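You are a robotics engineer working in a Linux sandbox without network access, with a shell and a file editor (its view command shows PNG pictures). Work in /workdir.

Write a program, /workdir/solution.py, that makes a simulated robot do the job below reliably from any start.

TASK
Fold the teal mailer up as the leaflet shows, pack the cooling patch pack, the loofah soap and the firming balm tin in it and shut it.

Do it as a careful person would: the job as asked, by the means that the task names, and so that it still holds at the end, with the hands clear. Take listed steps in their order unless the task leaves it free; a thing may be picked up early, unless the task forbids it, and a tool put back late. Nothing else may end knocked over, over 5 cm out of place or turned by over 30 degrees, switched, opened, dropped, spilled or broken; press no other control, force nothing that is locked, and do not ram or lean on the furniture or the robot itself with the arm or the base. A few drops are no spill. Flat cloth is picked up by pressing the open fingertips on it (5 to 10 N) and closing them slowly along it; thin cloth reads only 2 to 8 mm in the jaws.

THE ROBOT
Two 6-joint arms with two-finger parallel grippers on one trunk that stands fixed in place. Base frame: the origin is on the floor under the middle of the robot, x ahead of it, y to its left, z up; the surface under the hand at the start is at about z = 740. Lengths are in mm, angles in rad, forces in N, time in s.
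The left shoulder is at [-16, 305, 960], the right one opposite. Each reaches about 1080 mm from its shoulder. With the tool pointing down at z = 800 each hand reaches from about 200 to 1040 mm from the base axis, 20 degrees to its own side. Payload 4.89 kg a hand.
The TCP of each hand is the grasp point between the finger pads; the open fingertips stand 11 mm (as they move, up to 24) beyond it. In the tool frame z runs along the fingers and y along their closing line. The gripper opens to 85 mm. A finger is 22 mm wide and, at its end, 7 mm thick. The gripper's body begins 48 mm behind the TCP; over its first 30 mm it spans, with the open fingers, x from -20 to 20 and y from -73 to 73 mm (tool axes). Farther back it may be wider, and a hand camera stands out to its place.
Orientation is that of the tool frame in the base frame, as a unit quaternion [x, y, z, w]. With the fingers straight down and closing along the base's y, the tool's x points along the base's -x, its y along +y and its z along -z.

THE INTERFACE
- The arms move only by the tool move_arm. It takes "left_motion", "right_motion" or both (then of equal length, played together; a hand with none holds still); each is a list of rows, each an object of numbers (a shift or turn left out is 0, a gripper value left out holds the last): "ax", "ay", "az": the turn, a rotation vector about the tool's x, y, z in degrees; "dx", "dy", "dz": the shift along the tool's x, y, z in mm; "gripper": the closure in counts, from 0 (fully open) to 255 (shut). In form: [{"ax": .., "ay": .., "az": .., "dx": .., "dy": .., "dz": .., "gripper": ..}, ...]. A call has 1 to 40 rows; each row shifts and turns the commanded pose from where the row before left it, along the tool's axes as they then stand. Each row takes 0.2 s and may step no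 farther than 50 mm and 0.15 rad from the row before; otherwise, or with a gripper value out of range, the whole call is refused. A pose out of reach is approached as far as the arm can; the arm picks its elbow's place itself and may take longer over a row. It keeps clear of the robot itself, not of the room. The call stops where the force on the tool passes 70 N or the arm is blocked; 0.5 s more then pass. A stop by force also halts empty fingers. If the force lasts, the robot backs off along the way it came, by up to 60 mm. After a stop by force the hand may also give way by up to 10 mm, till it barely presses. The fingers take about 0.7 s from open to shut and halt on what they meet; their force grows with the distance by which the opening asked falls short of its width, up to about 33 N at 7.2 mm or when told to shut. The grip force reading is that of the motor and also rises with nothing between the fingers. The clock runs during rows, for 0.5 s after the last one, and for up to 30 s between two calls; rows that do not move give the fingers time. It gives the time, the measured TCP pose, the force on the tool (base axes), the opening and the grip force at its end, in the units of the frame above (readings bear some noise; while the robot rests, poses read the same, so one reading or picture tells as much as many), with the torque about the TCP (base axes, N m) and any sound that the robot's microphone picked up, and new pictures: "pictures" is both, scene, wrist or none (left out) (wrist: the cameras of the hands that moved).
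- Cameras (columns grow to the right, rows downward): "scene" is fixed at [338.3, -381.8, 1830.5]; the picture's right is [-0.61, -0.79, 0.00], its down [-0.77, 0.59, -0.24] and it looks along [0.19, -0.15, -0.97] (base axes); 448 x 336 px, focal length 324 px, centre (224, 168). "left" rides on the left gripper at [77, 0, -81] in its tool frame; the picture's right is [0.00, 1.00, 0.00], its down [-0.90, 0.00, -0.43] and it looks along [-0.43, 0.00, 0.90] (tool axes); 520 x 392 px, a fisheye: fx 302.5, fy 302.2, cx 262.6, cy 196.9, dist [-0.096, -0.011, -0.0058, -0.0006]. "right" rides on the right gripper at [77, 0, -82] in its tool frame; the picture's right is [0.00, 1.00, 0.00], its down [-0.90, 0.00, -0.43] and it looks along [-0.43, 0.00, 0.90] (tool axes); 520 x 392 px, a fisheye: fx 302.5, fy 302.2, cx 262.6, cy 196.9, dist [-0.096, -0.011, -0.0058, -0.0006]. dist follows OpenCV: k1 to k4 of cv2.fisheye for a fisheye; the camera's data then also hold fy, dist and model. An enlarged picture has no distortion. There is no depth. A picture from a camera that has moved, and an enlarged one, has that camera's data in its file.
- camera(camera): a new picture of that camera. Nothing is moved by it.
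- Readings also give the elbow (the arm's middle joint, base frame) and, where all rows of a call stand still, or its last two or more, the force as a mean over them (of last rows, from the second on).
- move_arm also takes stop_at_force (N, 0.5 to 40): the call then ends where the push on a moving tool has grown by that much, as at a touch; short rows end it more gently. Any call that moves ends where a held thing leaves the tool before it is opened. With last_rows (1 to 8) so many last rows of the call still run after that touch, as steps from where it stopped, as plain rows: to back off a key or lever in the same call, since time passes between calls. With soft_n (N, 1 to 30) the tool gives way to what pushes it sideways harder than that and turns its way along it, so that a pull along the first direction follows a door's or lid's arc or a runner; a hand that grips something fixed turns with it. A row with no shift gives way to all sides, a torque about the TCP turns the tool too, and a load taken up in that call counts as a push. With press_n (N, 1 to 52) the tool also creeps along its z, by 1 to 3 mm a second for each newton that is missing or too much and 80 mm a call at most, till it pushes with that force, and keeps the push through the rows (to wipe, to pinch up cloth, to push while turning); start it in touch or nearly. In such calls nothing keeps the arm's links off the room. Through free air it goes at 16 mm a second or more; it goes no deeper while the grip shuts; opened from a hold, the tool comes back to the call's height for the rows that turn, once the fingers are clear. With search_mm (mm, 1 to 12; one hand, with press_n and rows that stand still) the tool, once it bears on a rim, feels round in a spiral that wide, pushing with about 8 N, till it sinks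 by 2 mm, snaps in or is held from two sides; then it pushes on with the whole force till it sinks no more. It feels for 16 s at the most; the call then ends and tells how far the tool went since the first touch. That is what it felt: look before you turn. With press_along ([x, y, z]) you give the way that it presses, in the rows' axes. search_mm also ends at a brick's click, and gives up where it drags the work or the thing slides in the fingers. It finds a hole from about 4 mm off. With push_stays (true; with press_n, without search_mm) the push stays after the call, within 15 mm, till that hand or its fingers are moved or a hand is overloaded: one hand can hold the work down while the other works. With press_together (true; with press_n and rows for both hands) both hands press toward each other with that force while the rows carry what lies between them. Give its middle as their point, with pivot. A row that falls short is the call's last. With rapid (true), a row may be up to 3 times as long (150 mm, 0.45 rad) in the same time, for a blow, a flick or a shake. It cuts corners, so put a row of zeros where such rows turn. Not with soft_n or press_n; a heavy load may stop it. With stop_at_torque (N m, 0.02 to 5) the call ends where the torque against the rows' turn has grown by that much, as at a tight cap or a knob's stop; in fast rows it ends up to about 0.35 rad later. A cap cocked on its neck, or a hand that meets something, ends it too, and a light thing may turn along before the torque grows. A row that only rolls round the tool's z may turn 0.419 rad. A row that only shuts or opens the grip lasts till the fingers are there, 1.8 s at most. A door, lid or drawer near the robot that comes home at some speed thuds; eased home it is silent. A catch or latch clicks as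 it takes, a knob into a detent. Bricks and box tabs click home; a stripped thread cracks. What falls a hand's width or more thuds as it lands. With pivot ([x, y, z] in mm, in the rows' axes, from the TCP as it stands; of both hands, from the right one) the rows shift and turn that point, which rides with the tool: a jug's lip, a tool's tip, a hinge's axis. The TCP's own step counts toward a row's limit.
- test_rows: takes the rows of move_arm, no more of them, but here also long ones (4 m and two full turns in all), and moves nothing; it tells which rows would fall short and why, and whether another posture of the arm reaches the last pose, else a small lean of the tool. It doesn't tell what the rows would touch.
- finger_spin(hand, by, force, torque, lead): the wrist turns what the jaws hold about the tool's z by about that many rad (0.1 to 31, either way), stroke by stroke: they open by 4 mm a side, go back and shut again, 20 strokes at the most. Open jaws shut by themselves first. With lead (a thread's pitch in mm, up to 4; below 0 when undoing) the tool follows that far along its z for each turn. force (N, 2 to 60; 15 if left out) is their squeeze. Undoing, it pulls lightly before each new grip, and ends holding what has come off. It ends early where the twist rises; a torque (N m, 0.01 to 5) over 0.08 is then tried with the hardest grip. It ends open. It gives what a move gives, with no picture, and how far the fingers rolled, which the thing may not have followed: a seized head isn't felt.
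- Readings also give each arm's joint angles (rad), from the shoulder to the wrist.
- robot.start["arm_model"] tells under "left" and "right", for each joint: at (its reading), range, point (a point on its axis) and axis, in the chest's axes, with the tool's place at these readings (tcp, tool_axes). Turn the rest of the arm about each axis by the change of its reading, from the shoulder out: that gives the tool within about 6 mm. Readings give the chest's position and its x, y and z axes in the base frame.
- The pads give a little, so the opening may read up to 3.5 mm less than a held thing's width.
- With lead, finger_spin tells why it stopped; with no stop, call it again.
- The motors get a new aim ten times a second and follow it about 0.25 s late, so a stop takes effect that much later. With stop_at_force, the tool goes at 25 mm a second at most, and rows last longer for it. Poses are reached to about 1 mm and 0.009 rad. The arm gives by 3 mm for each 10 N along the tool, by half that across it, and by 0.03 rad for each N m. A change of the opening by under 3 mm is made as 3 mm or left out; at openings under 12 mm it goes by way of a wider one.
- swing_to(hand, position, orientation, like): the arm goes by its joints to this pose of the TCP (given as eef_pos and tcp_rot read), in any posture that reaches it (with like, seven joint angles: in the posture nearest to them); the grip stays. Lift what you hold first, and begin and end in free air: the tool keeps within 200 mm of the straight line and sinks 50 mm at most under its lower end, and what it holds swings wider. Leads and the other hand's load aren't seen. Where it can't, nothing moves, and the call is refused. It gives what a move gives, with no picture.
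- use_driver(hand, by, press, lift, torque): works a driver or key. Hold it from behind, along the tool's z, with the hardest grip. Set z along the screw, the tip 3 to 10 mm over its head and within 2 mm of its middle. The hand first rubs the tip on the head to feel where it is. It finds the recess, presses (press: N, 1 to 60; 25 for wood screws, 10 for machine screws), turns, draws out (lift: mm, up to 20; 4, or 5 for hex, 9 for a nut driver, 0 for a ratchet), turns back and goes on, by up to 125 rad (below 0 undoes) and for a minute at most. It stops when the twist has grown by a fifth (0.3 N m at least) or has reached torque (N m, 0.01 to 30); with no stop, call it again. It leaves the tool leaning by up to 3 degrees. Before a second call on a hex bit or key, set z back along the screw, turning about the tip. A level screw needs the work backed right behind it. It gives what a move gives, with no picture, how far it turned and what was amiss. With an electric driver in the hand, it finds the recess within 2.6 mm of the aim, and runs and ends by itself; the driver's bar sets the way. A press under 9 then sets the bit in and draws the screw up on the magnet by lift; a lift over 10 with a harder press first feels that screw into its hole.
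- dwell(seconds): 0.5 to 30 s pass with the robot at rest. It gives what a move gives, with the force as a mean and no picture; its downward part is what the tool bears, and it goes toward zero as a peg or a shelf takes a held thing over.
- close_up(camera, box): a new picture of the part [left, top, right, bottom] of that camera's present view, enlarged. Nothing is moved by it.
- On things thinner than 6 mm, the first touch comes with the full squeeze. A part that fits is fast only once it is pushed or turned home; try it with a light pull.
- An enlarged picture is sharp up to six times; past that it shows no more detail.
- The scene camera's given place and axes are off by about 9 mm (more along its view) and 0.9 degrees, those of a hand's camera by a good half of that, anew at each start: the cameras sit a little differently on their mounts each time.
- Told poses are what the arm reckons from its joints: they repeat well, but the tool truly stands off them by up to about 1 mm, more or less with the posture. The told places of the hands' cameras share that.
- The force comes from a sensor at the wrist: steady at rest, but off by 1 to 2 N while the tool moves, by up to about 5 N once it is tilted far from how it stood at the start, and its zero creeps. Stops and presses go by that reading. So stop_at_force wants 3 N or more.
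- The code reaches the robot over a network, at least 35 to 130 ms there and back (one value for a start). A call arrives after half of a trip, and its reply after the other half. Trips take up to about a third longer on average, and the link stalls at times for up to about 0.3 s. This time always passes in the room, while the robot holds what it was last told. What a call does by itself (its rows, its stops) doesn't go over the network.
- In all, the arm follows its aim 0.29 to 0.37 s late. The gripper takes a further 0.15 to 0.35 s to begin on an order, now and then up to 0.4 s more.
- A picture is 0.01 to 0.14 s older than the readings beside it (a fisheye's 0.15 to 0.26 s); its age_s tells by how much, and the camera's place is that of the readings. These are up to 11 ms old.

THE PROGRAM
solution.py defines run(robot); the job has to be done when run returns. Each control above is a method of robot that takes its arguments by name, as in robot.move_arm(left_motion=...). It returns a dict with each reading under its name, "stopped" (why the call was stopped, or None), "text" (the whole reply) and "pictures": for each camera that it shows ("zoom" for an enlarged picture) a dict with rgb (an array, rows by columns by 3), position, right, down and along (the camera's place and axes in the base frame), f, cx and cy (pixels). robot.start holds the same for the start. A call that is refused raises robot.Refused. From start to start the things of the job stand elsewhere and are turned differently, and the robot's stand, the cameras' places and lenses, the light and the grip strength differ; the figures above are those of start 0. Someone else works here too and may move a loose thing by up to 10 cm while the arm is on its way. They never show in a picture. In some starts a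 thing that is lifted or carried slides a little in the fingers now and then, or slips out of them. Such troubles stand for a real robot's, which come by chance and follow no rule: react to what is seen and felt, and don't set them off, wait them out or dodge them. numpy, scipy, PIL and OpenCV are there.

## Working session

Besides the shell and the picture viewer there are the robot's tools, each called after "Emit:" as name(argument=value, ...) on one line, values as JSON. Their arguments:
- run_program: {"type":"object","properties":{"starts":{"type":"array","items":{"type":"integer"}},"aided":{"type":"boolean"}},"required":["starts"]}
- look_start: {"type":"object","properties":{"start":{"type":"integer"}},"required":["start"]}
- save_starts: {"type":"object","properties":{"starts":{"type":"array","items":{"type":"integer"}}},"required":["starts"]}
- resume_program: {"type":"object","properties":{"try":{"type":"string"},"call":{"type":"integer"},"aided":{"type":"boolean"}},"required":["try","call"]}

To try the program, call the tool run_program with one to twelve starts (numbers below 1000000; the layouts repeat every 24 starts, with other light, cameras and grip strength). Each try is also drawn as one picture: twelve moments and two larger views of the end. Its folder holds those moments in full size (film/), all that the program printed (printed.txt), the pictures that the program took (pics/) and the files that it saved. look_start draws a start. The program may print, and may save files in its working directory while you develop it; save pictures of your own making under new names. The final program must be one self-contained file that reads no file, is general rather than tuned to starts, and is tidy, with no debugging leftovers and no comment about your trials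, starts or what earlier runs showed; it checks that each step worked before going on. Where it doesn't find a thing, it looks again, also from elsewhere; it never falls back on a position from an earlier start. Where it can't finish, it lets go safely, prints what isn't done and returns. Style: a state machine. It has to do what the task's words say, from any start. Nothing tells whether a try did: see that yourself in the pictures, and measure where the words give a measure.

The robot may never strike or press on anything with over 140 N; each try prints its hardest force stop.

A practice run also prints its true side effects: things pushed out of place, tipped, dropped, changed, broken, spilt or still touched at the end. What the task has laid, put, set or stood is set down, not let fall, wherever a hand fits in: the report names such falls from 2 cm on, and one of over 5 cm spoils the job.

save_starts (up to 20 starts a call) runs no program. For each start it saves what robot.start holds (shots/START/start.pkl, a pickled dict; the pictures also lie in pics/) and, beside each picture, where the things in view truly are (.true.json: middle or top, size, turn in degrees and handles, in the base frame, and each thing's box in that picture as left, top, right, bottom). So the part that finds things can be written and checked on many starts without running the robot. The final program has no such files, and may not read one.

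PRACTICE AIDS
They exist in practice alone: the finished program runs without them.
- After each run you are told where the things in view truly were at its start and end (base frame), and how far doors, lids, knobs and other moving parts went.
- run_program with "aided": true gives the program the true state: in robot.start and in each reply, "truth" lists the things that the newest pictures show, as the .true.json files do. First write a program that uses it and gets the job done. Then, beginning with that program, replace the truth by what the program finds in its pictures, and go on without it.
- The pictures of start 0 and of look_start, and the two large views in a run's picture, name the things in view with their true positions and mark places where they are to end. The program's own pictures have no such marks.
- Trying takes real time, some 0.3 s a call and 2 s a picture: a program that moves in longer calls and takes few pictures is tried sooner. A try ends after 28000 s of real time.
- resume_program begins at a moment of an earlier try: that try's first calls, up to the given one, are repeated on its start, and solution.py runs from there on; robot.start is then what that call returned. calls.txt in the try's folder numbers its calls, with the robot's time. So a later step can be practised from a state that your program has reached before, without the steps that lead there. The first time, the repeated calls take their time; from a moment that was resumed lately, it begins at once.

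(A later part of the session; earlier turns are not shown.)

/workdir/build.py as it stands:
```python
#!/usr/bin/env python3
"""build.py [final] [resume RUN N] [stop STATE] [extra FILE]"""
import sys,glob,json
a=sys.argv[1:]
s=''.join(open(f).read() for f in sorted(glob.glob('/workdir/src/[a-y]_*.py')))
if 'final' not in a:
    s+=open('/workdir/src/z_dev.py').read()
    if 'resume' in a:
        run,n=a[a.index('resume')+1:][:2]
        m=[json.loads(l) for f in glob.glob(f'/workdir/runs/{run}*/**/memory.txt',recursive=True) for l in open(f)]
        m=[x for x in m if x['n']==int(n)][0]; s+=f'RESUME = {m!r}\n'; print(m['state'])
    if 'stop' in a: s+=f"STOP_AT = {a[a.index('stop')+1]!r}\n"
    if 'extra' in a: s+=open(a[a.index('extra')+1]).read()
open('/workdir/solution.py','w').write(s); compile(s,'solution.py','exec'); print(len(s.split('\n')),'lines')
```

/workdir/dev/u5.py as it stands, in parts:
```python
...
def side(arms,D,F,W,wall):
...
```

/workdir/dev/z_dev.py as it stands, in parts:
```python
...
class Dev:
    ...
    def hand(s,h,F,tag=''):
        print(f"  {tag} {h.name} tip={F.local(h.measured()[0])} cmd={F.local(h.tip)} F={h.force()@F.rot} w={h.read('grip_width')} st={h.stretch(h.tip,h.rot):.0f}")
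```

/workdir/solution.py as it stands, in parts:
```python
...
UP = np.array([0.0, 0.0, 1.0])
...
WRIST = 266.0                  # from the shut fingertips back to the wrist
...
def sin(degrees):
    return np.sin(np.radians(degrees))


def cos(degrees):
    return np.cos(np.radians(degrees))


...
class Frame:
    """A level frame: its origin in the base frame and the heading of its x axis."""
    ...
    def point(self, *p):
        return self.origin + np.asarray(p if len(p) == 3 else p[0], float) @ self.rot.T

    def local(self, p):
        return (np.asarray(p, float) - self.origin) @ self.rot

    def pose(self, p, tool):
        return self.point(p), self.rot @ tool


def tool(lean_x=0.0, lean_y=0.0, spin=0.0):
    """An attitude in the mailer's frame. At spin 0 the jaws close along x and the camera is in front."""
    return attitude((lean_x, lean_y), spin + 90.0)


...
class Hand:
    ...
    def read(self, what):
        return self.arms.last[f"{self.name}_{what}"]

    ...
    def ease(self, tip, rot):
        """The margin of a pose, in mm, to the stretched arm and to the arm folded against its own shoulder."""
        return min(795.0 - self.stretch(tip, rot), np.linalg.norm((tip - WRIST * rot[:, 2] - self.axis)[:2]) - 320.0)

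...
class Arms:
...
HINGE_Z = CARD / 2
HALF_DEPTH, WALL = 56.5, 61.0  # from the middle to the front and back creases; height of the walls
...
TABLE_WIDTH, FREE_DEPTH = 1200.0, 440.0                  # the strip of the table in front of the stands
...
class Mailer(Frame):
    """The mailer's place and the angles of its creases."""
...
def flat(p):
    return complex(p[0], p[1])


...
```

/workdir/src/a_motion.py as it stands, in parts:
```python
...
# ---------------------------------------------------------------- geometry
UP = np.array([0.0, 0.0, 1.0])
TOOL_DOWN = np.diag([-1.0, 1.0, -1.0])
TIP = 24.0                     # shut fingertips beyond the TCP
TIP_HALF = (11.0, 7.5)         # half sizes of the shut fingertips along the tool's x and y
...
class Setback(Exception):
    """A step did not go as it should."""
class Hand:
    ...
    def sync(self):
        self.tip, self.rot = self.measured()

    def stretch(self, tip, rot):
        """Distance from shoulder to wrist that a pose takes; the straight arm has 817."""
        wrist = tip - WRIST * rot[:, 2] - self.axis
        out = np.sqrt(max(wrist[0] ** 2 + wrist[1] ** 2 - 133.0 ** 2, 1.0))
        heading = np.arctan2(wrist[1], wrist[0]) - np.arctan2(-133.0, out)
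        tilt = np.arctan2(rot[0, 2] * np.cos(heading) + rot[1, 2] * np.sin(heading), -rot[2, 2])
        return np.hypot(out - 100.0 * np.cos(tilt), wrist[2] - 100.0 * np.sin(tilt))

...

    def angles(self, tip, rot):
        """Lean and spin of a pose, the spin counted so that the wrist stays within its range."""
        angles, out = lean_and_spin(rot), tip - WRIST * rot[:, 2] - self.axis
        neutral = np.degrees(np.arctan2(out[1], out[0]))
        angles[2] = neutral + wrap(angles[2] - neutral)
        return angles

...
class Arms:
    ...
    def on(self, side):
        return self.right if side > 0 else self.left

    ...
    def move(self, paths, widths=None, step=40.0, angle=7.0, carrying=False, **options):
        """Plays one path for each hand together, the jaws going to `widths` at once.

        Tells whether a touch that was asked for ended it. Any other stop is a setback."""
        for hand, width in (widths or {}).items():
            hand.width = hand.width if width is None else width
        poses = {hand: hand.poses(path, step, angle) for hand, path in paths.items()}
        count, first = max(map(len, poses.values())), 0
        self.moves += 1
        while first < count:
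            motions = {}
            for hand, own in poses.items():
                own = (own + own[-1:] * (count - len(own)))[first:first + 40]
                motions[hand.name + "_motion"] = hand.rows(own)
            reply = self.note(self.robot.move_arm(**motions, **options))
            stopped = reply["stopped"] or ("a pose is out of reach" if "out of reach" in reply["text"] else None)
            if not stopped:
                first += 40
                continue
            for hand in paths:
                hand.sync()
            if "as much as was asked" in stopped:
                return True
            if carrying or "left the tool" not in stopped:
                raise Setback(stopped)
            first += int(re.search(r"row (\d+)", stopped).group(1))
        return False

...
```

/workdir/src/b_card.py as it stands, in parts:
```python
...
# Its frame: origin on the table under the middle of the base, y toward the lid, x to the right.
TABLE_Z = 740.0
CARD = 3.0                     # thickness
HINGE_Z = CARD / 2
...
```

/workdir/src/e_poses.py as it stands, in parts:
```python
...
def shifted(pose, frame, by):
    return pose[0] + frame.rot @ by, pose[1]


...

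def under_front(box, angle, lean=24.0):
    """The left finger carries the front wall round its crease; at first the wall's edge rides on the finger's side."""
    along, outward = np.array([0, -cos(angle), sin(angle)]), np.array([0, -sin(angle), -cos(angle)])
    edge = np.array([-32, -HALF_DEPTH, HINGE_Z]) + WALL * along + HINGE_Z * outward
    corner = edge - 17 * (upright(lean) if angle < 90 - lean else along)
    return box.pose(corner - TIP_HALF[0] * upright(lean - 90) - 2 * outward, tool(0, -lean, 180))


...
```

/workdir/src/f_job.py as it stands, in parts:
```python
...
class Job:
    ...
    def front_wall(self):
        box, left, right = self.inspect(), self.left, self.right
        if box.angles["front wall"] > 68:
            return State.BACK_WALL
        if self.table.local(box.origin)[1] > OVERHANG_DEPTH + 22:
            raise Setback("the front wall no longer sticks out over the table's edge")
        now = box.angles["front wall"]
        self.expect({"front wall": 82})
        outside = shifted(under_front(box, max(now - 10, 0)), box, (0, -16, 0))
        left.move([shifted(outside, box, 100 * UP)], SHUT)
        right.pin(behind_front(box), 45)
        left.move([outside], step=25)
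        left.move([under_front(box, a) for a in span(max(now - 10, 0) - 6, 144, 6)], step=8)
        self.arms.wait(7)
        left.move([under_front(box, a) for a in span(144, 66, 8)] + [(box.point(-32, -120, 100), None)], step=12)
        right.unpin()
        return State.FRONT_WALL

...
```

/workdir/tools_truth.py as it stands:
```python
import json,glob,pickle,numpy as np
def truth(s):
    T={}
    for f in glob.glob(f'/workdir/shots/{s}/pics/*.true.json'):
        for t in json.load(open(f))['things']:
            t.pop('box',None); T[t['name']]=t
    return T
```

```bash
cd /workdir && cat runs/047_start9/printed.txt | head -50; ls runs/047_start9 runs/047_start9/film; sed -n 70,100p runs/047_start9/calls.txt | cut -c1-220
```

```text
#0 t=0 SURVEY
  #10 see at [733.8  90.6] -19.1 n=595 0.98 err [-0.  -0.5] -0.1
  mount right [5.07, 0.78, 4.61, -0.73, 0.21, -0.11] 3
#12 t=17 CLEAR
  #15 blue [558.8 357.1] 51 err [-4.2  1.1] -2 z 749.0
  #17 blue [560.5 353.8] 53 err [-2.5 -2.2] 0 z 749.0
#26 t=44 CLEAR
  #28 yellow [414.6 309.6] -96 err [-4.4  0.6] 1 z 750.0
  #30 yellow [418.6 312.4] -98 err [-0.4  3.4] -1 z 750.0
#39 t=69 CLEAR
#39 t=69 SLIDE
  #42 see at [734.1  90.6] -19.0 n=198 0.97 err [ 0.3 -0.4] -0.0
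#47 t=94 SLIDE
  #50 see at [658.2  85.4] -33.0 n=189 0.95 err [-0.9 -0.1] 0.0
#55 t=119 SLIDE
  #58 see at [629.8  77.7] -43.6 n=177 0.96 err [-1.3 -0.4] 0.4
#63 t=141 SLIDE
  #66 see at [634.   61.4] -44.4 n=175 0.97 err [-0.2 -1.1] 0.6
  #73 see at [633.8  60.7] -44.7 n=456 0.94 err [ 0.1 -1.7] 0.3
  mount left [-0.83, 2.48, -2.04, -0.51, 0.18, 0.11] 3
#73 t=165 LIFT_BACK
  #76 see at [633.9  61. ] -44.4 n=313 0.99 err [-0.  -1.5] 0.6
   #79 STOP stopped in row 4 (left hand): the arm was blocked (forearm on something outside); the commanded pose is now th
Setback while trying to lift the back wall: stopped in row 4 (left hand): the arm was blocked (forearm on something outside); the commanded pose is now the measured one
#85 t=192 LIFT_BACK
  #88 see at [641.6  68.8] -44.2 n=323 0.99 err [-0.1 -0.4] -0.2 FW-4/-1
   #91 STOP stopped in row 5 (left hand): the arm was blocked (forearm on something outside); the commanded pose is now th
Setback while trying to lift the back wall: stopped in row 5 (left hand): the arm was blocked (forearm on something outside); the commanded pose is now the measured one
#97 t=219 LIFT_BACK
  #100 see at [641.2  68. ] -44.2 n=319 0.99 err [ 0.1 -1.3] -0.2 FW-5/-1 LIW3/0 RIW3/0
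   #103 STOP stopped in row 5 (left hand): the arm was blocked (forearm on something outside); the commanded pose is now th
Setback while trying to lift the back wall: stopped in row 5 (left hand): the arm was blocked (forearm on something outside); the commanded pose is now the measured one
#109 t=248 LIFT_BACK
  #112 see at [640.9  68.7] -44.0 n=316 0.99 err [-0.5 -1. ] -0.0 FW-5/-1 LIW4/0 ROW-3/-0 RIW4/0
   #115 STOP stopped in row 5 (left hand): the arm was blocked (forearm on something outside); the commanded pose is now th
Setback while trying to lift the back wall: stopped in row 5 (left hand): the arm was blocked (forearm on something outside); the commanded pose is now the measured one
#121 t=276 LIFT_BACK
  #124 see at [640.5  68. ] -44.0 n=315 0.99 err [-0.4 -0.3] 0.0 FW-5/-1 LOW-3/0 LWT3/0 LIW5/0 ROW-3/0 RWT3/0 RIW5/0
   #127 STOP stopped in row 5 (left hand): the arm was blocked; the commanded pose is now the measured one
Setback while trying to lift the back wall: stopped in row 5 (left hand): the arm was blocked; the commanded pose is now the measured one
#133 t=304 LIFT_BACK
  #136 see at [639.8  67.3] -44.0 n=317 0.99 err [-0.4 -1.3] -0.0 FW-5/-1 LOW-4/0 LWT4/0 LIW5/0 ROW-4/0 RWT3/0 RIW5/0
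   #139 STOP stopped in row 5 (left hand): the arm was blocked; the commanded pose is now the measured one
Setback while trying to lift the back wall: stopped in row 5 (left hand): the arm was blocked; the commanded pose is now the measured one
#145 t=331 LIFT_BACK
  #148 see at [639.6  66.8] -44.0 n=318 0.98 err [-0.2 -0.5] -0.0 FW-5/-1 LOW-4/-0 LWT4/0 LIW6/0 ROW-4/-0 RWT3/0 RIW5/0
   #151 STOP stopped in row 5 (left hand): the arm was blocked; the commanded pose is now the measured one
Setback while trying to lift the back wall: stopped in row 5 (left hand): the arm was blocked; the commanded pose is now the measured one
Not done: lift the back wall; fold the front wall up; fold the back wall up; move the mailer clear of the table's edge; fold the four ears in; roll both sides over till they lock; pack the goods; fold the lid's wings in; bend the flap; shut the lid
cpu 8
runs/047_start9:
cal_010.pkl
cal_073.pkl
calls.txt
film
film.png
goodblue_015.pkl
goodblue_017.pkl
goodyellow_028.pkl
goodyellow_030.pkl
memory.txt
pics
printed.txt
rec_076.pkl
rec_088.pkl
rec_100.pkl
rec_112.pkl
rec_124.pkl
rec_136.pkl
rec_148.pkl
solution.py

runs/047_start9/film:
00_0s.png
01_13s.png
02_41s.png
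03_58s.png
04_76s.png
05_103s.png
06_128s.png
07_162s.png
08_198s.png
09_239s.png
10_310s.png
11_359s.png
70 162.0 s move_arm
71 162.1 s camera
72 164.8 s move_arm
73 165.0 s camera
74 170.2 s move_arm
75 170.3 s camera
76 170.4 s camera
77 176.7 s move_arm
78 178.6 s move_arm
79 180.7 s move_arm
80 182.8 s move_arm
81 184.3 s move_arm
82 186.0 s move_arm
83 188.1 s move_arm
84 189.6 s move_arm
85 191.6 s move_arm
86 197.7 s move_arm
87 197.8 s camera
88 197.9 s camera
89 204.4 s move_arm
90 206.1 s move_arm
91 208.5 s move_arm
92 210.6 s move_arm
93 212.1 s move_arm
94 213.8 s move_arm
95 215.9 s move_arm
96 217.5 s move_arm
97 219.2 s move_arm
98 225.3 s move_arm
99 225.4 s camera
100 225.5 s camera
```

View /workdir/runs/047_start9/film.png

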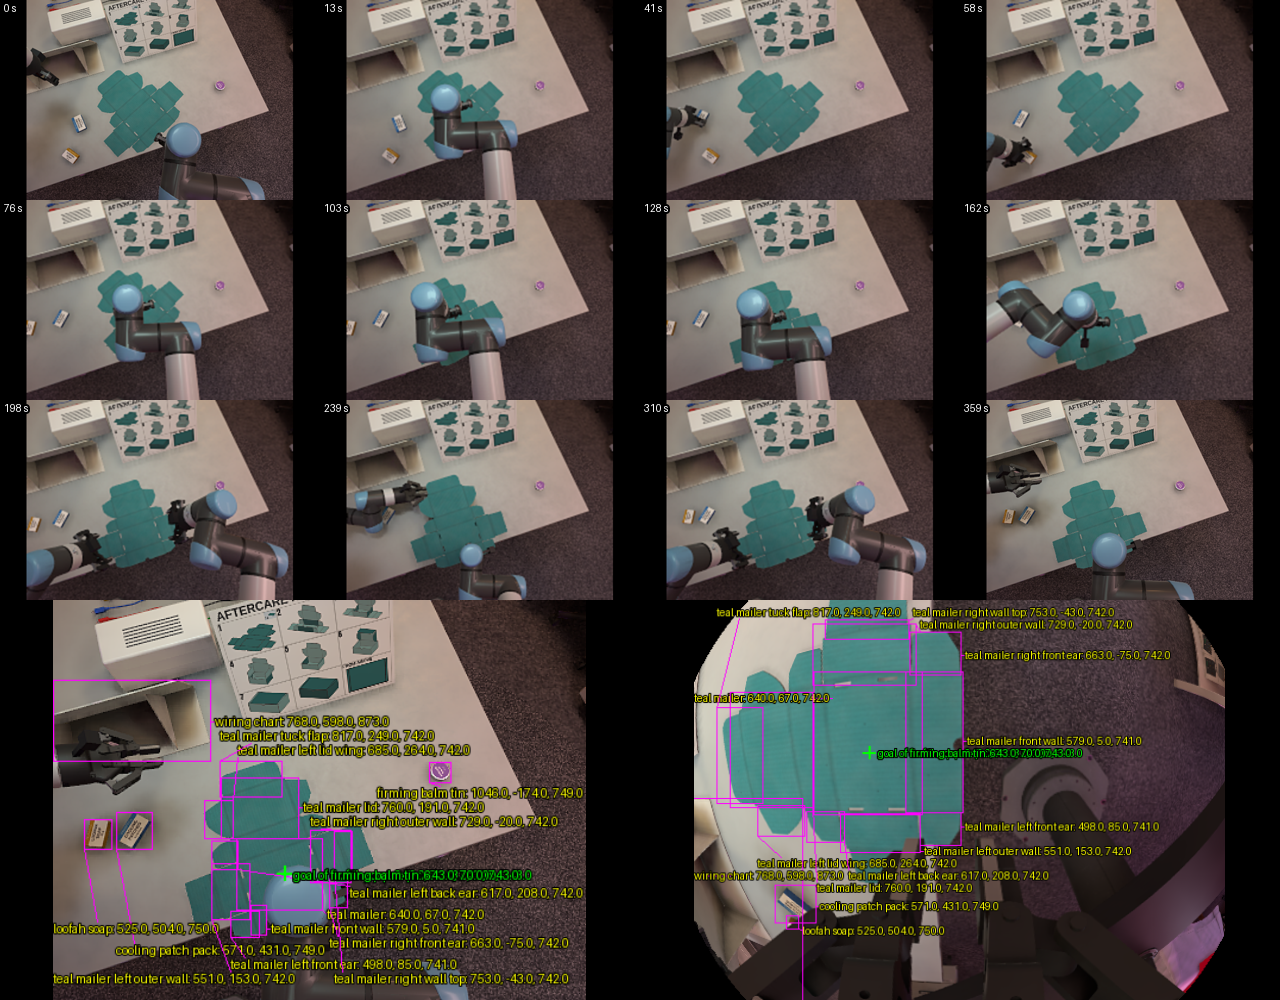

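```bash
cd /workdir; cat vt.py; cat /tmp/t3.py; python3 - <<'E'
import pickle,numpy as np
s=pickle.load(open('shots/9/start.pkl','rb'))
m=s['arm_model']['left']
for k,v in m.items():
    print(k, v)
E
```

```text
import sys,pickle,time,numpy as np,cv2
sys.path.insert(0,'/workdir')
from tools_truth import truth
import glob
exec(''.join(open(f).read() for f in sorted(glob.glob('/workdir/src/[a-c]_*.py'))))
np.set_printoptions(precision=1,suppress=True,linewidth=200)
def draw(view,m,k=2):
    im=cv2.resize(view.picture['rgb'],None,fx=k,fy=k,interpolation=cv2.INTER_CUBIC)
    for n,(r,s) in m.panels().items():
        cv2.polylines(im,[np.round(16*((view.pixels(at_height(FACES[n],HINGE_Z)@r.T+s)+0.5)*k-0.5)).clip(-3e4,3e4).astype(np.int32)],True,(255,255,0),1,cv2.LINE_AA,4)
    for p in m.skyline(view,3)[3]: cv2.circle(im,tuple(np.round((p+0.5)*k-0.5).astype(int)),2,(255,0,0),-1)
    return im
exec(open('/workdir/vt.py').read()); exec(open('/workdir/src/d_slide.py').read()); exec(open('/workdir/src/e_poses.py').read())
tables=pickle.load(open('tables.pkl','rb'))
class R: start=pickle.load(open('shots/0/start.pkl','rb'))
arms=Arms(R); out={}
for s in range(24):
    tb=Frame(*tables[s]); t=time.time(); e=edge_station(arms,tb); w=work_station(arms,tb,e); out[s]=(e.origin,e.yaw,w.origin,w.yaw)
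    box=e; left = [shifted(behind_lid(box, 10), box, (-100, 0, 10)), behind_lid(box, 60), behind_lid(box, 135), under_front(box, 0), behind_wall(box, 68), perch(box, arms.left)]
    right = [on_overhang(box), on_base(box), on_side(box, 1, 165), perch(box, arms.right)]
    a=[round(room(arms,tb,[(arms.left,p)])) for p in left]+[round(room(arms,tb,[(arms.right,p)])) for p in right]
    box=w; b=[round(room(arms,tb,[(hand, pose)])) for hand in arms.both for pose in (shifted(under_side(box, hand.side, 8), box, (45 * hand.side, 0, 0)), at_flap(box, hand.side, 130, 265), pressing_top(box, -hand.side, 85), on_ear(box, hand.side, -1, 0), over_box(box))]
    print(s,e.origin[:2].round(),tb.local(e.origin)[0].round(),a,'|',w.origin[:2].round(),round(w.yaw),tb.local(w.origin)[:2].round(),b,'%.1fs'%(time.time()-t))
pickle.dump(out,open('stations.pkl','wb'))
at [-0.26826, 0.22707, 0.0, 1.58546, 1.81287, 1.5708, -0.26843]
range [[-2.96706, 2.96706], [-1.65806, 1.95477], [0.0, 0.0], [0.03491, 2.86234], [-1.15192, 4.76475], [-2.96706, 2.96706], [-3.05433, 3.05433]]
point [[60.0, 420.0, 0.0], [96.6, 286.9, 0.0], [96.6, 286.9, 0.0], [154.1, 438.6, 414.1], [521.1, 539.5, 320.3], [554.8, 417.0, 320.3], [651.2, 443.5, 220.3]]
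axis [[0.0, 0.0, -1.0], [-0.265, 0.9642, 0.0], [0.0, 0.0, 0.0], [-0.265, 0.9642, 0.0], [0.265, -0.9642, 0.0], [0.9642, 0.265, 0.0004], [-0.0004, -0.0001, 1.0]]
slides [False, False, False, False, False, False, False]
tcp [651.3, 443.6, 78.3]
tool_axes [[-1.0, 0.0001, -0.0004], [0.0001, 1.0, 0.0001], [0.0004, 0.0001, -1.0]]
```

```bash
cd /workdir && ls dev; grep -n "65\|seesaw\|see-saw" runs/029_start9/solution.py | head -20; tail -60 runs/029_start9/solution.py
```

```text
a_motion.py
b_card.py
c_slide.py
d_fold.py
old
r1.py
t1.py
t2.py
t3.py
t4.py
t5.py
t6.py
t7.py
t8.py
t9.py
u1.py
u2.py
u3.py
u4.py
u5.py
u6.py
u7.py
v1.py
x1.py
x2.py
x3.py
x4.py
x5.py
x6.py
y1.py
z_dev.py
501:def seesaw(arms,D,F,T):
525:    F=D.frame(); print(T.local(F.origin)); seesaw(arms,D,F,T)
    hand.move([(solid(c,z),None) for c in way],step=12)
    back=(way[-2]-way[-1])*0.5
    hand.move([(solid(way[-1]+back,z),None),(solid(way[-1]+back,830),None)]); hand.sync()
    print(' ',hand.name,S.strokes[plan[0]],plan[1],z)
def _place(robot):
    arms=Arms(robot); D=Dev(arms); D.look(); G=Frame([590,210,740],-45)
    S=Slider(arms,Frame([193,417,740],-45),[(440,560),(340,480)])
    for i in range(6):
        F=D.frame(); m=S.miss(flat(F.origin),heading(F.yaw),G); D.angles('miss %.0f'%m)
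        if m<18: break
        t=time.process_time(); plan=S.plan(F,G,12); 
        if plan is None: break
        k,n=plan; print('  plan %.1fs'%(time.process_time()-t),np.round(flat(F.origin)+heading(F.yaw)*S.shifts[k,n]),round(F.yaw+np.angle(S.turns[k,n],deg=True)))
        push(arms,D,S,F,plan); D.look()
    arms.move({h:[G.pose((220*h.side,0,120),tool(20*h.side))] for h in arms.both})
    D.look(); D.angles("end"); return arms,D
def slide_to(arms,D,S,G,near=18):
    for i in range(7):
        F=D.frame(); m=S.miss(flat(F.origin),heading(F.yaw),G); D.angles('miss %.0f'%m)
        if m<near: break
        plan=S.plan(F,G,12)
        if plan is None: break
        push(arms,D,S,F,plan); D.look()
def _run(robot):
    arms=Arms(robot); D=Dev(arms); D.look(); T=Frame([193,417,740],-45)
    S=Slider(arms,T,[(440,560),(340,480)])
    slide_to(arms,D,S,Frame(T.point(425,82,0),-45))
    F=D.frame(); print(T.local(F.origin)); W,H=arms.right,arms.left
    print(robot.test_rows(left_motion=[{'dz':1}])['text'])
    rot,path=raise_front(arms,F,W,30,0); D.hand(H,F)
    for i in range(0,len(path),4):
        W.move([F.pose(p,rot) for p in path[i:i+4]],step=8,pictures='wrist'); D.hand(W,F,i); D.angles()
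    arms.wait(7)
    W.move([F.pose(p,rot) for p in path[-3:10:-3]]+[F.pose((25,-130,90),rot)],step=12); W.sync()
    let_go(H); D.look('right','scene'); D.angles('rest')
def seesaw(arms,D,F,T):
    W,H=arms.left,arms.right; s=-1
    corner=np.array([28,-HALF_DEPTH-WALL+12,CARD]); lever=-T.local(F.point(corner))[1]; print('lever',lever)
    rot=tool(0,0,90); tip=corner-[0,7.5,0]
    start=behind_lid(F,s,10); out=(start[0]+F.rot@np.array([100*s,0,10]),start[1])
    arms.move({W:[(out[0]+UP*80,out[1]),out],H:[F.pose(tip+UP*80,rot),F.pose(tip+UP*8,rot)]},{W:SHUT,H:SHUT})
    H.move([F.pose(tip-UP*(lever*0.42+1.5),rot)],step=4); D.look(); D.angles('tipped'); print(D.T['tuck flap']['centre']); D.hand(H,F)
    W.move([start],step=25)
    H.move([F.pose(tip+UP*5,rot)],step=4)
    H.shift(UP*40)
    hold_down(H,F,25,-15,tool(20,-10,0),30); D.look(); D.angles('held')
    W.move([behind_lid(F,s,a) for a in span(10,100,6)],step=25); D.look(); D.angles('100'); D.hand(W,F)
    W.move([behind_lid(F,s,a) for a in span(100,42,8)],step=30); W.move([drawn_back((W.tip,W.rot),60)]); D.look(); D.angles('42')
    let_go(H,50)
    W.move([F.pose((-180,-40,200),tool(-20,0,0))])
    F=D.frame(); rot,path=raise_front(arms,F,W,30,0)
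    W.move([F.pose(p,rot) for p in path],step=8,pictures='wrist'); D.hand(W,F); D.angles()
    arms.wait(7)
    W.move([F.pose(p,rot) for p in path[-3:10:-3]]+[F.pose((-25,-130,90),rot)],step=12); W.sync()
    let_go(H); D.look('left','scene'); D.angles('rest')
def run(robot):
    arms=Arms(robot); D=Dev(arms); D.look(); T=Frame([193,417,740],-45)
    S=Slider(arms,T,[(440,560),(340,480)])
    slide_to(arms,D,S,Frame(T.point(440,72,0),-45),12)
    F=D.frame(); print(T.local(F.origin)); seesaw(arms,D,F,T)
```

```bash
cd /workdir && cat > /tmp/h.py <<'E'
exec(open('/workdir/vt.py').read()); exec(open('/workdir/src/d_slide.py').read()); exec(open('/workdir/src/e_poses.py').read())
tables=pickle.load(open('/workdir/tables.pkl','rb'))
class R: start=pickle.load(open('/workdir/shots/0/start.pkl','rb'))
arms=Arms(R)
def w1(hand,tip,rot,*_):
    wrist = tip - WRIST * rot[:, 2] - hand.axis
    out = np.sqrt(max(wrist[0] ** 2 + wrist[1] ** 2 - 133.0 ** 2, 1.0))
    heading = np.arctan2(wrist[1], wrist[0]) - np.arctan2(-133.0, out)
    tilt = np.arctan2(rot[0, 2] * np.cos(heading) + rot[1, 2] * np.sin(heading), -rot[2, 2])
    h=np.array([np.cos(heading),np.sin(heading),0]); n=np.array([-h[1],h[0],0])
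    p=wrist+hand.axis-100*(np.cos(tilt)*h+np.sin(tilt)*UP)
    return p,p+133*n,np.degrees(tilt)
E
cat > /tmp/t4.py <<'E'
exec(open('/tmp/h.py').read())
tb=Frame(*tables[9])
def bl(box,angle,lean,back=0):
    along, outward = np.array([0, cos(angle), sin(angle)]), np.array([0, sin(angle), -cos(angle)])
    return box.pose(np.array([-60, HALF_DEPTH, HINGE_Z]) + 200 * along + 14 * outward, tool(-lean, back, 90))
for x in (440,500,563):
  box=Mailer(tb.point(x,72,0),tb.yaw)
  for lean in (65,58,55,50):
    for p in (shifted(bl(box,10,lean),box,(-100,0,10)),bl(box,10,lean)):
        a,b,t=w1(arms.left,*p); print(x,lean,tb.local(a).round(),tb.local(b).round(),round(t),round(arms.left.ease(*p)),end=' | ')
    print()
tb=Frame(*tables[0]); box=Mailer((391,-57),-90)
for lean in (65,55):
    for p in (shifted(bl(box,10,lean),box,(-100,0,10)),bl(box,10,lean)):
        a,b,t=w1(arms.left,*p); print(x,lean,tb.local(a).round(),tb.local(b).round(),round(t),round(arms.left.ease(*p)),end=' | ')
    print()
E
python3 /tmp/t4.py; grep -n "def behind_lid" -A8 runs/029_start9/solution.py
```

```text
440 65 [ 35. 228. 137.] [-98. 233. 137.] 5 110 | 440 65 [116. 244.  86.] [-12. 279.  86.] 30 154 | 
440 58 [ 47. 229. 161.] [-86. 239. 161.] 7 115 | 440 58 [128. 242. 121.] [  1. 281. 121.] 25 162 | 
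440 55 [ 53. 229. 172.] [-80. 242. 172.] 8 118 | 440 55 [134. 241. 134.] [  7. 282. 134.] 24 166 | 
440 50 [ 64. 230. 188.] [-68. 247. 188.] 9 124 | 440 50 [145. 241. 156.] [ 20. 285. 156.] 22 174 | 
500 65 [ 82. 236. 109.] [-49. 260. 109.] 21 134 | 500 65 [170. 256.  72.] [ 46. 306.  72.] 39 188 | 
500 58 [ 94. 235. 141.] [-36. 264. 141.] 19 141 | 500 58 [180. 251. 109.] [ 59. 305. 109.] 33 197 | 
500 55 [100. 235. 154.] [-29. 266. 154.] 18 145 | 500 55 [186. 250. 124.] [ 65. 305. 124.] 31 202 | 
500 50 [111. 236. 174.] [-17. 270. 174.] 17 152 | 500 50 [197. 248. 147.] [ 78. 307. 147.] 28 211 | 
563 65 [136. 249.  89.] [ 10. 290.  89.] 34 166 | 563 65 [229. 267.  63.] [112. 330.  63.] 46 228 | 
563 58 [148. 245. 126.] [ 22. 290. 126.] 29 175 | 563 58 [238. 260. 101.] [123. 327. 101.] 39 239 | 
563 55 [154. 244. 140.] [ 29. 291. 140.] 27 180 | 563 55 [244. 258. 116.] [130. 326. 116.] 36 244 | 
563 50 [165. 244. 162.] [ 42. 294. 162.] 24 188 | 563 50 [254. 256. 140.] [142. 327. 140.] 32 254 | 
563 65 [-238.  227.  165.] [-370.  214.  165.] -12 272 | 563 65 [-155.  226.  120.] [-287.  236.  120.] 9 286 | 
563 55 [-218.  225.  193.] [-351.  217.  193.] -5 275 | 563 55 [-135.  226.  159.] [-267.  241.  159.] 9 285 | 
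391:def behind_lid(box, side, angle):
392-    """The pose of a finger that bears the lid by its flap, at this angle round the back crease."""
393-    rot = tool(side * np.interp(angle, (10, 60), (70, 55)), 0, -90 * side)
394-    along, outward = np.array([0, cos(angle), sin(angle)]), np.array([0, sin(angle), -cos(angle)])
395-    return box.pose(np.array([60 * side, HALF_DEPTH, HINGE_Z]) + 200 * along + 14 * outward, rot)
396-
397-
398-def hold_side(hand, box):
399-    hold_down(hand, box, 135 * hand.side, -5, tool(38 * hand.side, 0, 90 * hand.side), 25)
```

```bash
cd /workdir && nproc; ls -la --time-style=full-iso runs/047_start9/{memory.txt,solution.py,cal_010.pkl,film.png} runs/047_start0/{memory.txt,solution.py,cal_010.pkl,film.png}; ls -la --time-style=full-iso runs/047_start0/pics | head -8; ls -la --time-style=full-iso runs/047_start9/pics | head -8
python3 - <<'E'
import re
p='/workdir/src/a_motion.py'; s=open(p).read()
a=s.index("    def stretch(self, tip, rot):"); b=s.index("    def angles(self, tip, rot):")
s=s[:a]+'''    def joints(self, tip, rot):
        """For a pose: the wrist's middle, the joint before it and the forearm's end, which stands 133 mm to the side."""
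        wrist = tip - WRIST * rot[:, 2]
        away = wrist - self.axis
        bearing = np.arctan2(away[1], away[0]) + np.arcsin(min(133.0 / np.hypot(*away[:2]), 1.0))
        ahead = np.array([np.cos(bearing), np.sin(bearing), 0.0])
        tilt = np.arctan2(rot[:, 2] @ ahead, -rot[2, 2])
        joint = wrist - 100.0 * (np.cos(tilt) * ahead + np.sin(tilt) * UP)
        return wrist, joint, joint + 133.0 * np.cross(UP, ahead)

    def ease(self, tip, rot):
        """The margin of a pose, in mm, to the stretched arm, to the arm's own shoulder and to the table."""
        wrist, joint, forearm = self.joints(tip, rot)
        return min(795.0 - np.linalg.norm(forearm - self.axis), np.hypot(*(wrist - self.axis)[:2]) - 320.0,
                   3 * (joint[2] - TABLE_Z - 75.0))

'''+s[b:]
s=s.replace('''UP = np.array([0.0, 0.0, 1.0])
''','''UP = np.array([0.0, 0.0, 1.0])
TABLE_Z = 740.0
''')
s=s.replace('''            stopped = reply["stopped"] or ("a pose is out of reach" if "out of reach" in reply["text"] else None)
            if not stopped:
                first += 40
                continue
''','''            stopped = reply["stopped"]
            if not stopped and "out of reach" in reply["text"]:
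                for hand in paths:
                    hand.settle_for_less()
            if not stopped:
                first += 40
                continue
''')
s=s.replace('''    def joints(self, tip, rot):''','''    def settle_for_less(self):
        """After rows that fell short: goes on from where the hand is, if that is near enough."""
        aim = self.tip
        self.sync()
        if np.linalg.norm(self.tip - aim) > 10:
            raise Setback("a pose is out of reach")

    def joints(self, tip, rot):''')
open(p,'w').write(s)
p='/workdir/src/b_card.py'; s=open(p).read(); s=s.replace("TABLE_Z = 740.0\n",""); open(p,'w').write(s)
p='/workdir/src/e_poses.py'; s=open(p).read()
s=s.replace('''    return box.pose(np.array([-60, HALF_DEPTH, HINGE_Z]) + 200 * along + 14 * outward,
                    tool(-np.interp(angle, (22, 60), (65, 55)), 0, 90))''','''    return box.pose(np.array([-60, HALF_DEPTH, HINGE_Z]) + 200 * along + 14 * outward, tool(-56, 0, 90))''')
s=s.replace("def under_front(box, angle, lean=24.0)","def under_front(box, angle, lean=20.0)")
s=s.replace('''        wrist = tip - WRIST * rot[:, 2]
        margins += [hand.ease(tip, rot), 2 * (FREE_DEPTH - 60 - table.local(wrist)[1]),
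                    abs(flat(wrist - arms.on(-hand.side).axis)) - 320]''','''        joints = np.array(hand.joints(tip, rot))
        margins += [hand.ease(tip, rot), 2 * (FREE_DEPTH - 60 - table.local(joints)[:, 1].max()),
                    abs(flat(joints[0] - arms.on(-hand.side).axis)) - 320]''')
open(p,'w').write(s)
p='/workdir/src/f_job.py'; s=open(p).read()
s=s.replace("box, (0, -16, 0))","box, (0, -13, 0))")
open(p,'w').write(s)
E
cp stations.pkl stations_old.pkl; python3 /tmp/t3.py
```

```text
2
-rw-r--r-- 1 agent agent 1840508 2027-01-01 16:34:18.702925036 +0000 runs/047_start0/cal_010.pkl
-rw-r--r-- 1 agent agent 1450664 1970-01-01 00:00:00.000000000 +0000 runs/047_start0/film.png
-rw-r--r-- 1 agent agent   11784 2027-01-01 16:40:12.957822888 +0000 runs/047_start0/memory.txt
-rw-r--r-- 1 agent agent   82395 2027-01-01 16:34:02.987544075 +0000 runs/047_start0/solution.py
-rw-r--r-- 1 agent agent 1840713 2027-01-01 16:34:18.213807926 +0000 runs/047_start9/cal_010.pkl
-rw-r--r-- 1 agent agent 1476934 1970-01-01 00:00:00.000000000 +0000 runs/047_start9/film.png
-rw-r--r-- 1 agent agent   10447 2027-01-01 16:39:33.222986018 +0000 runs/047_start9/memory.txt
-rw-r--r-- 1 agent agent   82395 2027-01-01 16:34:04.137584758 +0000 runs/047_start9/solution.py
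total 9148
drwxr-xr-x 2 agent agent   4096 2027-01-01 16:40:16.980889106 +0000 .
drwxr-xr-x 4 agent agent   4096 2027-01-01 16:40:35.297823830 +0000 ..
-rw-r--r-- 1 agent agent    270 1970-01-01 00:00:00.000000000 +0000 000_left.json
-rw-r--r-- 1 agent agent 226869 1970-01-01 00:00:00.000000000 +0000 000_left.png
-rw-r--r-- 1 agent agent    272 1970-01-01 00:00:00.000000000 +0000 000_right.json
-rw-r--r-- 1 agent agent 305773 1970-01-01 00:00:00.000000000 +0000 000_right.png
-rw-r--r-- 1 agent agent    198 1970-01-01 00:00:00.000000000 +0000 000_scene.json
total 9620
drwxr-xr-x 2 agent agent   4096 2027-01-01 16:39:39.643170940 +0000 .
drwxr-xr-x 4 agent agent   4096 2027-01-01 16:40:24.265823365 +0000 ..
-rw-r--r-- 1 agent agent    268 1970-01-01 00:00:00.000000000 +0000 000_left.json
-rw-r--r-- 1 agent agent 289231 1970-01-01 00:00:00.000000000 +0000 000_left.png
-rw-r--r-- 1 agent agent    271 1970-01-01 00:00:00.000000000 +0000 000_right.json
-rw-r--r-- 1 agent agent 287214 1970-01-01 00:00:00.000000000 +0000 000_right.png
-rw-r--r-- 1 agent agent    195 1970-01-01 00:00:00.000000000 +0000 000_scene.json
0 [395. -54.] 150.0 [104, 219, 3, 96, 225, 59, 85, 52, 52, -1] | [523. -93.] -90 [190. 200.] [109, 100, 246, 122, 200, 129, 100, 217, 75, 230] 0.7s
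1 [622.  -7.] 460.0 [104, 176, 99, 162, 132, 159, 272, 241, 100, 132] | [699.  13.] -61 [500. 140.] [63, 60, 183, 139, 131, 65, -41, 133, 166, 129] 0.7s
2 [ 487. -107.] 160.0 [104, 256, 110, 85, 137, 164, 104, 96, 132, 68] | [ 515. -127.] -90 [180. 100.] [107, 138, 226, 132, 179, 133, 241, 194, 67, 204] 0.7s
3 [572. -87.] 430.0 [80, 148, 126, 76, 89, 179, 188, 269, 169, 194] | [ 662. -110.] -61 [510. 120.] [53, 44, 140, 166, 85, 86, 32, 221, 209, 220] 0.7s
4 [ 441. -133.] 130.0 [104, 279, 90, 40, 159, 148, 52, 43, 84, 17] | [ 509. -193.] -90 [190. 140.] [118, 105, 178, 164, 131, 157, 220, 161, 70, 164] 0.7s
5 [605. -51.] 510.0 [104, 172, 118, 123, 111, 175, 234, 275, 129, 158] | [696. -74.] -61 [590. 120.] [75, 63, 136, 174, 83, 61, -8, 176, 177, 175] 0.7s
6 [392. -51.] 150.0 [104, 217, 1, 99, 225, 56, 86, 52, 49, -2] | [520. -91.] -90 [190. 200.] [108, 100, 249, 120, 203, 124, 100, 216, 71, 229] 0.7s
7 [607. -57.] 520.0 [102, 172, 124, 122, 108, 181, 234, 276, 128, 157] | [684. -66.] -61 [580. 120.] [61, 66, 150, 160, 97, 74, 1, 183, 189, 182] 0.7s
8 [573. -83.] 490.0 [85, 152, 123, 79, 92, 177, 191, 271, 168, 193] | [ 664. -107.] -61 [570. 120.] [55, 47, 140, 166, 86, 87, 31, 219, 210, 217] 0.7s
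9 [637.  50.] 560.0 [104, 181, 76, 210, 160, 137, 270, 199, 66, 101] | [686.  98.] -69 [560. 140.] [117, 76, 234, 133, 188, 143, -46, 101, 204, 88] 0.7s
10 [624.  -4.] 580.0 [104, 178, 98, 165, 135, 158, 275, 238, 98, 130] | [700.  16.] -61 [620. 140.] [66, 63, 183, 139, 132, 65, -43, 130, 164, 126] 0.7s
11 [387. -50.] 160.0 [104, 215, -2, 101, 225, 53, 85, 48, 42, -8] | [515. -71.] -91 [180. 200.] [105, 100, 267, 109, 221, 109, 100, 222, 64, 237] 0.7s
12 [605. -52.] 460.0 [104, 171, 119, 122, 109, 176, 234, 276, 129, 158] | [695. -75.] -61 [540. 120.] [73, 62, 136, 174, 83, 59, -8, 177, 176, 176] 0.7s
13 [392. -48.] 140.0 [104, 216, -1, 102, 225, 54, 88, 54, 50, -1] | [520. -88.] -90 [180. 200.] [108, 100, 251, 118, 205, 123, 100, 218, 71, 231] 0.7s
14 [635. 136.] 450.0 [104, 174, 32, 258, 200, 95, 218, 153, 32, 68] | [669. 170.] -60 [450. 120.] [54, 175, 281, 75, 230, 79, -90, 63, 148, 54] 0.7s
15 [492. -62.] 220.0 [104, 270, 88, 126, 158, 140, 139, 124, 145, 86] | [520. -61.] -90 [220. 100.] [101, 168, 271, 104, 225, 119, 218, 232, 75, 247] 0.7s
16 [394. -54.] 150.0 [104, 219, 4, 95, 225, 59, 83, 51, 51, -2] | [522. -94.] -90 [190. 200.] [109, 100, 246, 122, 199, 129, 100, 216, 74, 229] 0.7s
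17 [635.  64.] 400.0 [104, 175, 66, 217, 165, 128, 264, 193, 62, 96] | [683. 113.] -69 [400. 140.] [115, 81, 242, 127, 197, 141, -52, 94, 199, 81] 0.7s
18 [398. -54.] 170.0 [104, 223, 7, 98, 225, 62, 86, 54, 55, 2] | [526. -74.] -90 [190. 200.] [111, 100, 258, 117, 212, 126, 100, 231, 79, 244] 0.7s
19 [395. -52.] 160.0 [104, 219, 3, 99, 225, 59, 86, 53, 52, 0] | [523. -72.] -90 [180. 200.] [109, 100, 261, 114, 215, 121, 100, 228, 75, 243] 0.7s
20 [636. 133.] 510.0 [104, 178, 35, 259, 201, 97, 219, 155, 35, 71] | [670. 167.] -61 [510. 120.] [59, 176, 278, 79, 228, 83, -88, 64, 151, 55] 0.7s
21 [571. -91.] 470.0 [76, 145, 129, 73, 86, 182, 186, 267, 170, 195] | [ 662. -114.] -61 [550. 120.] [54, 42, 138, 168, 83, 85, 34, 223, 210, 222] 0.7s
22 [579. -88.] 470.0 [80, 151, 130, 81, 91, 185, 194, 274, 164, 189] | [ 670. -112.] -61 [550. 120.] [63, 46, 133, 173, 78, 81, 27, 216, 205, 215] 0.7s
23 [392. -50.] 160.0 [104, 217, 0, 101, 225, 56, 87, 52, 49, -3] | [520. -70.] -90 [180. 200.] [107, 100, 265, 111, 218, 117, 100, 227, 71, 241] 0.7s
```

```bash
cd /workdir && ./build.py
```

```text
1671 lines
```

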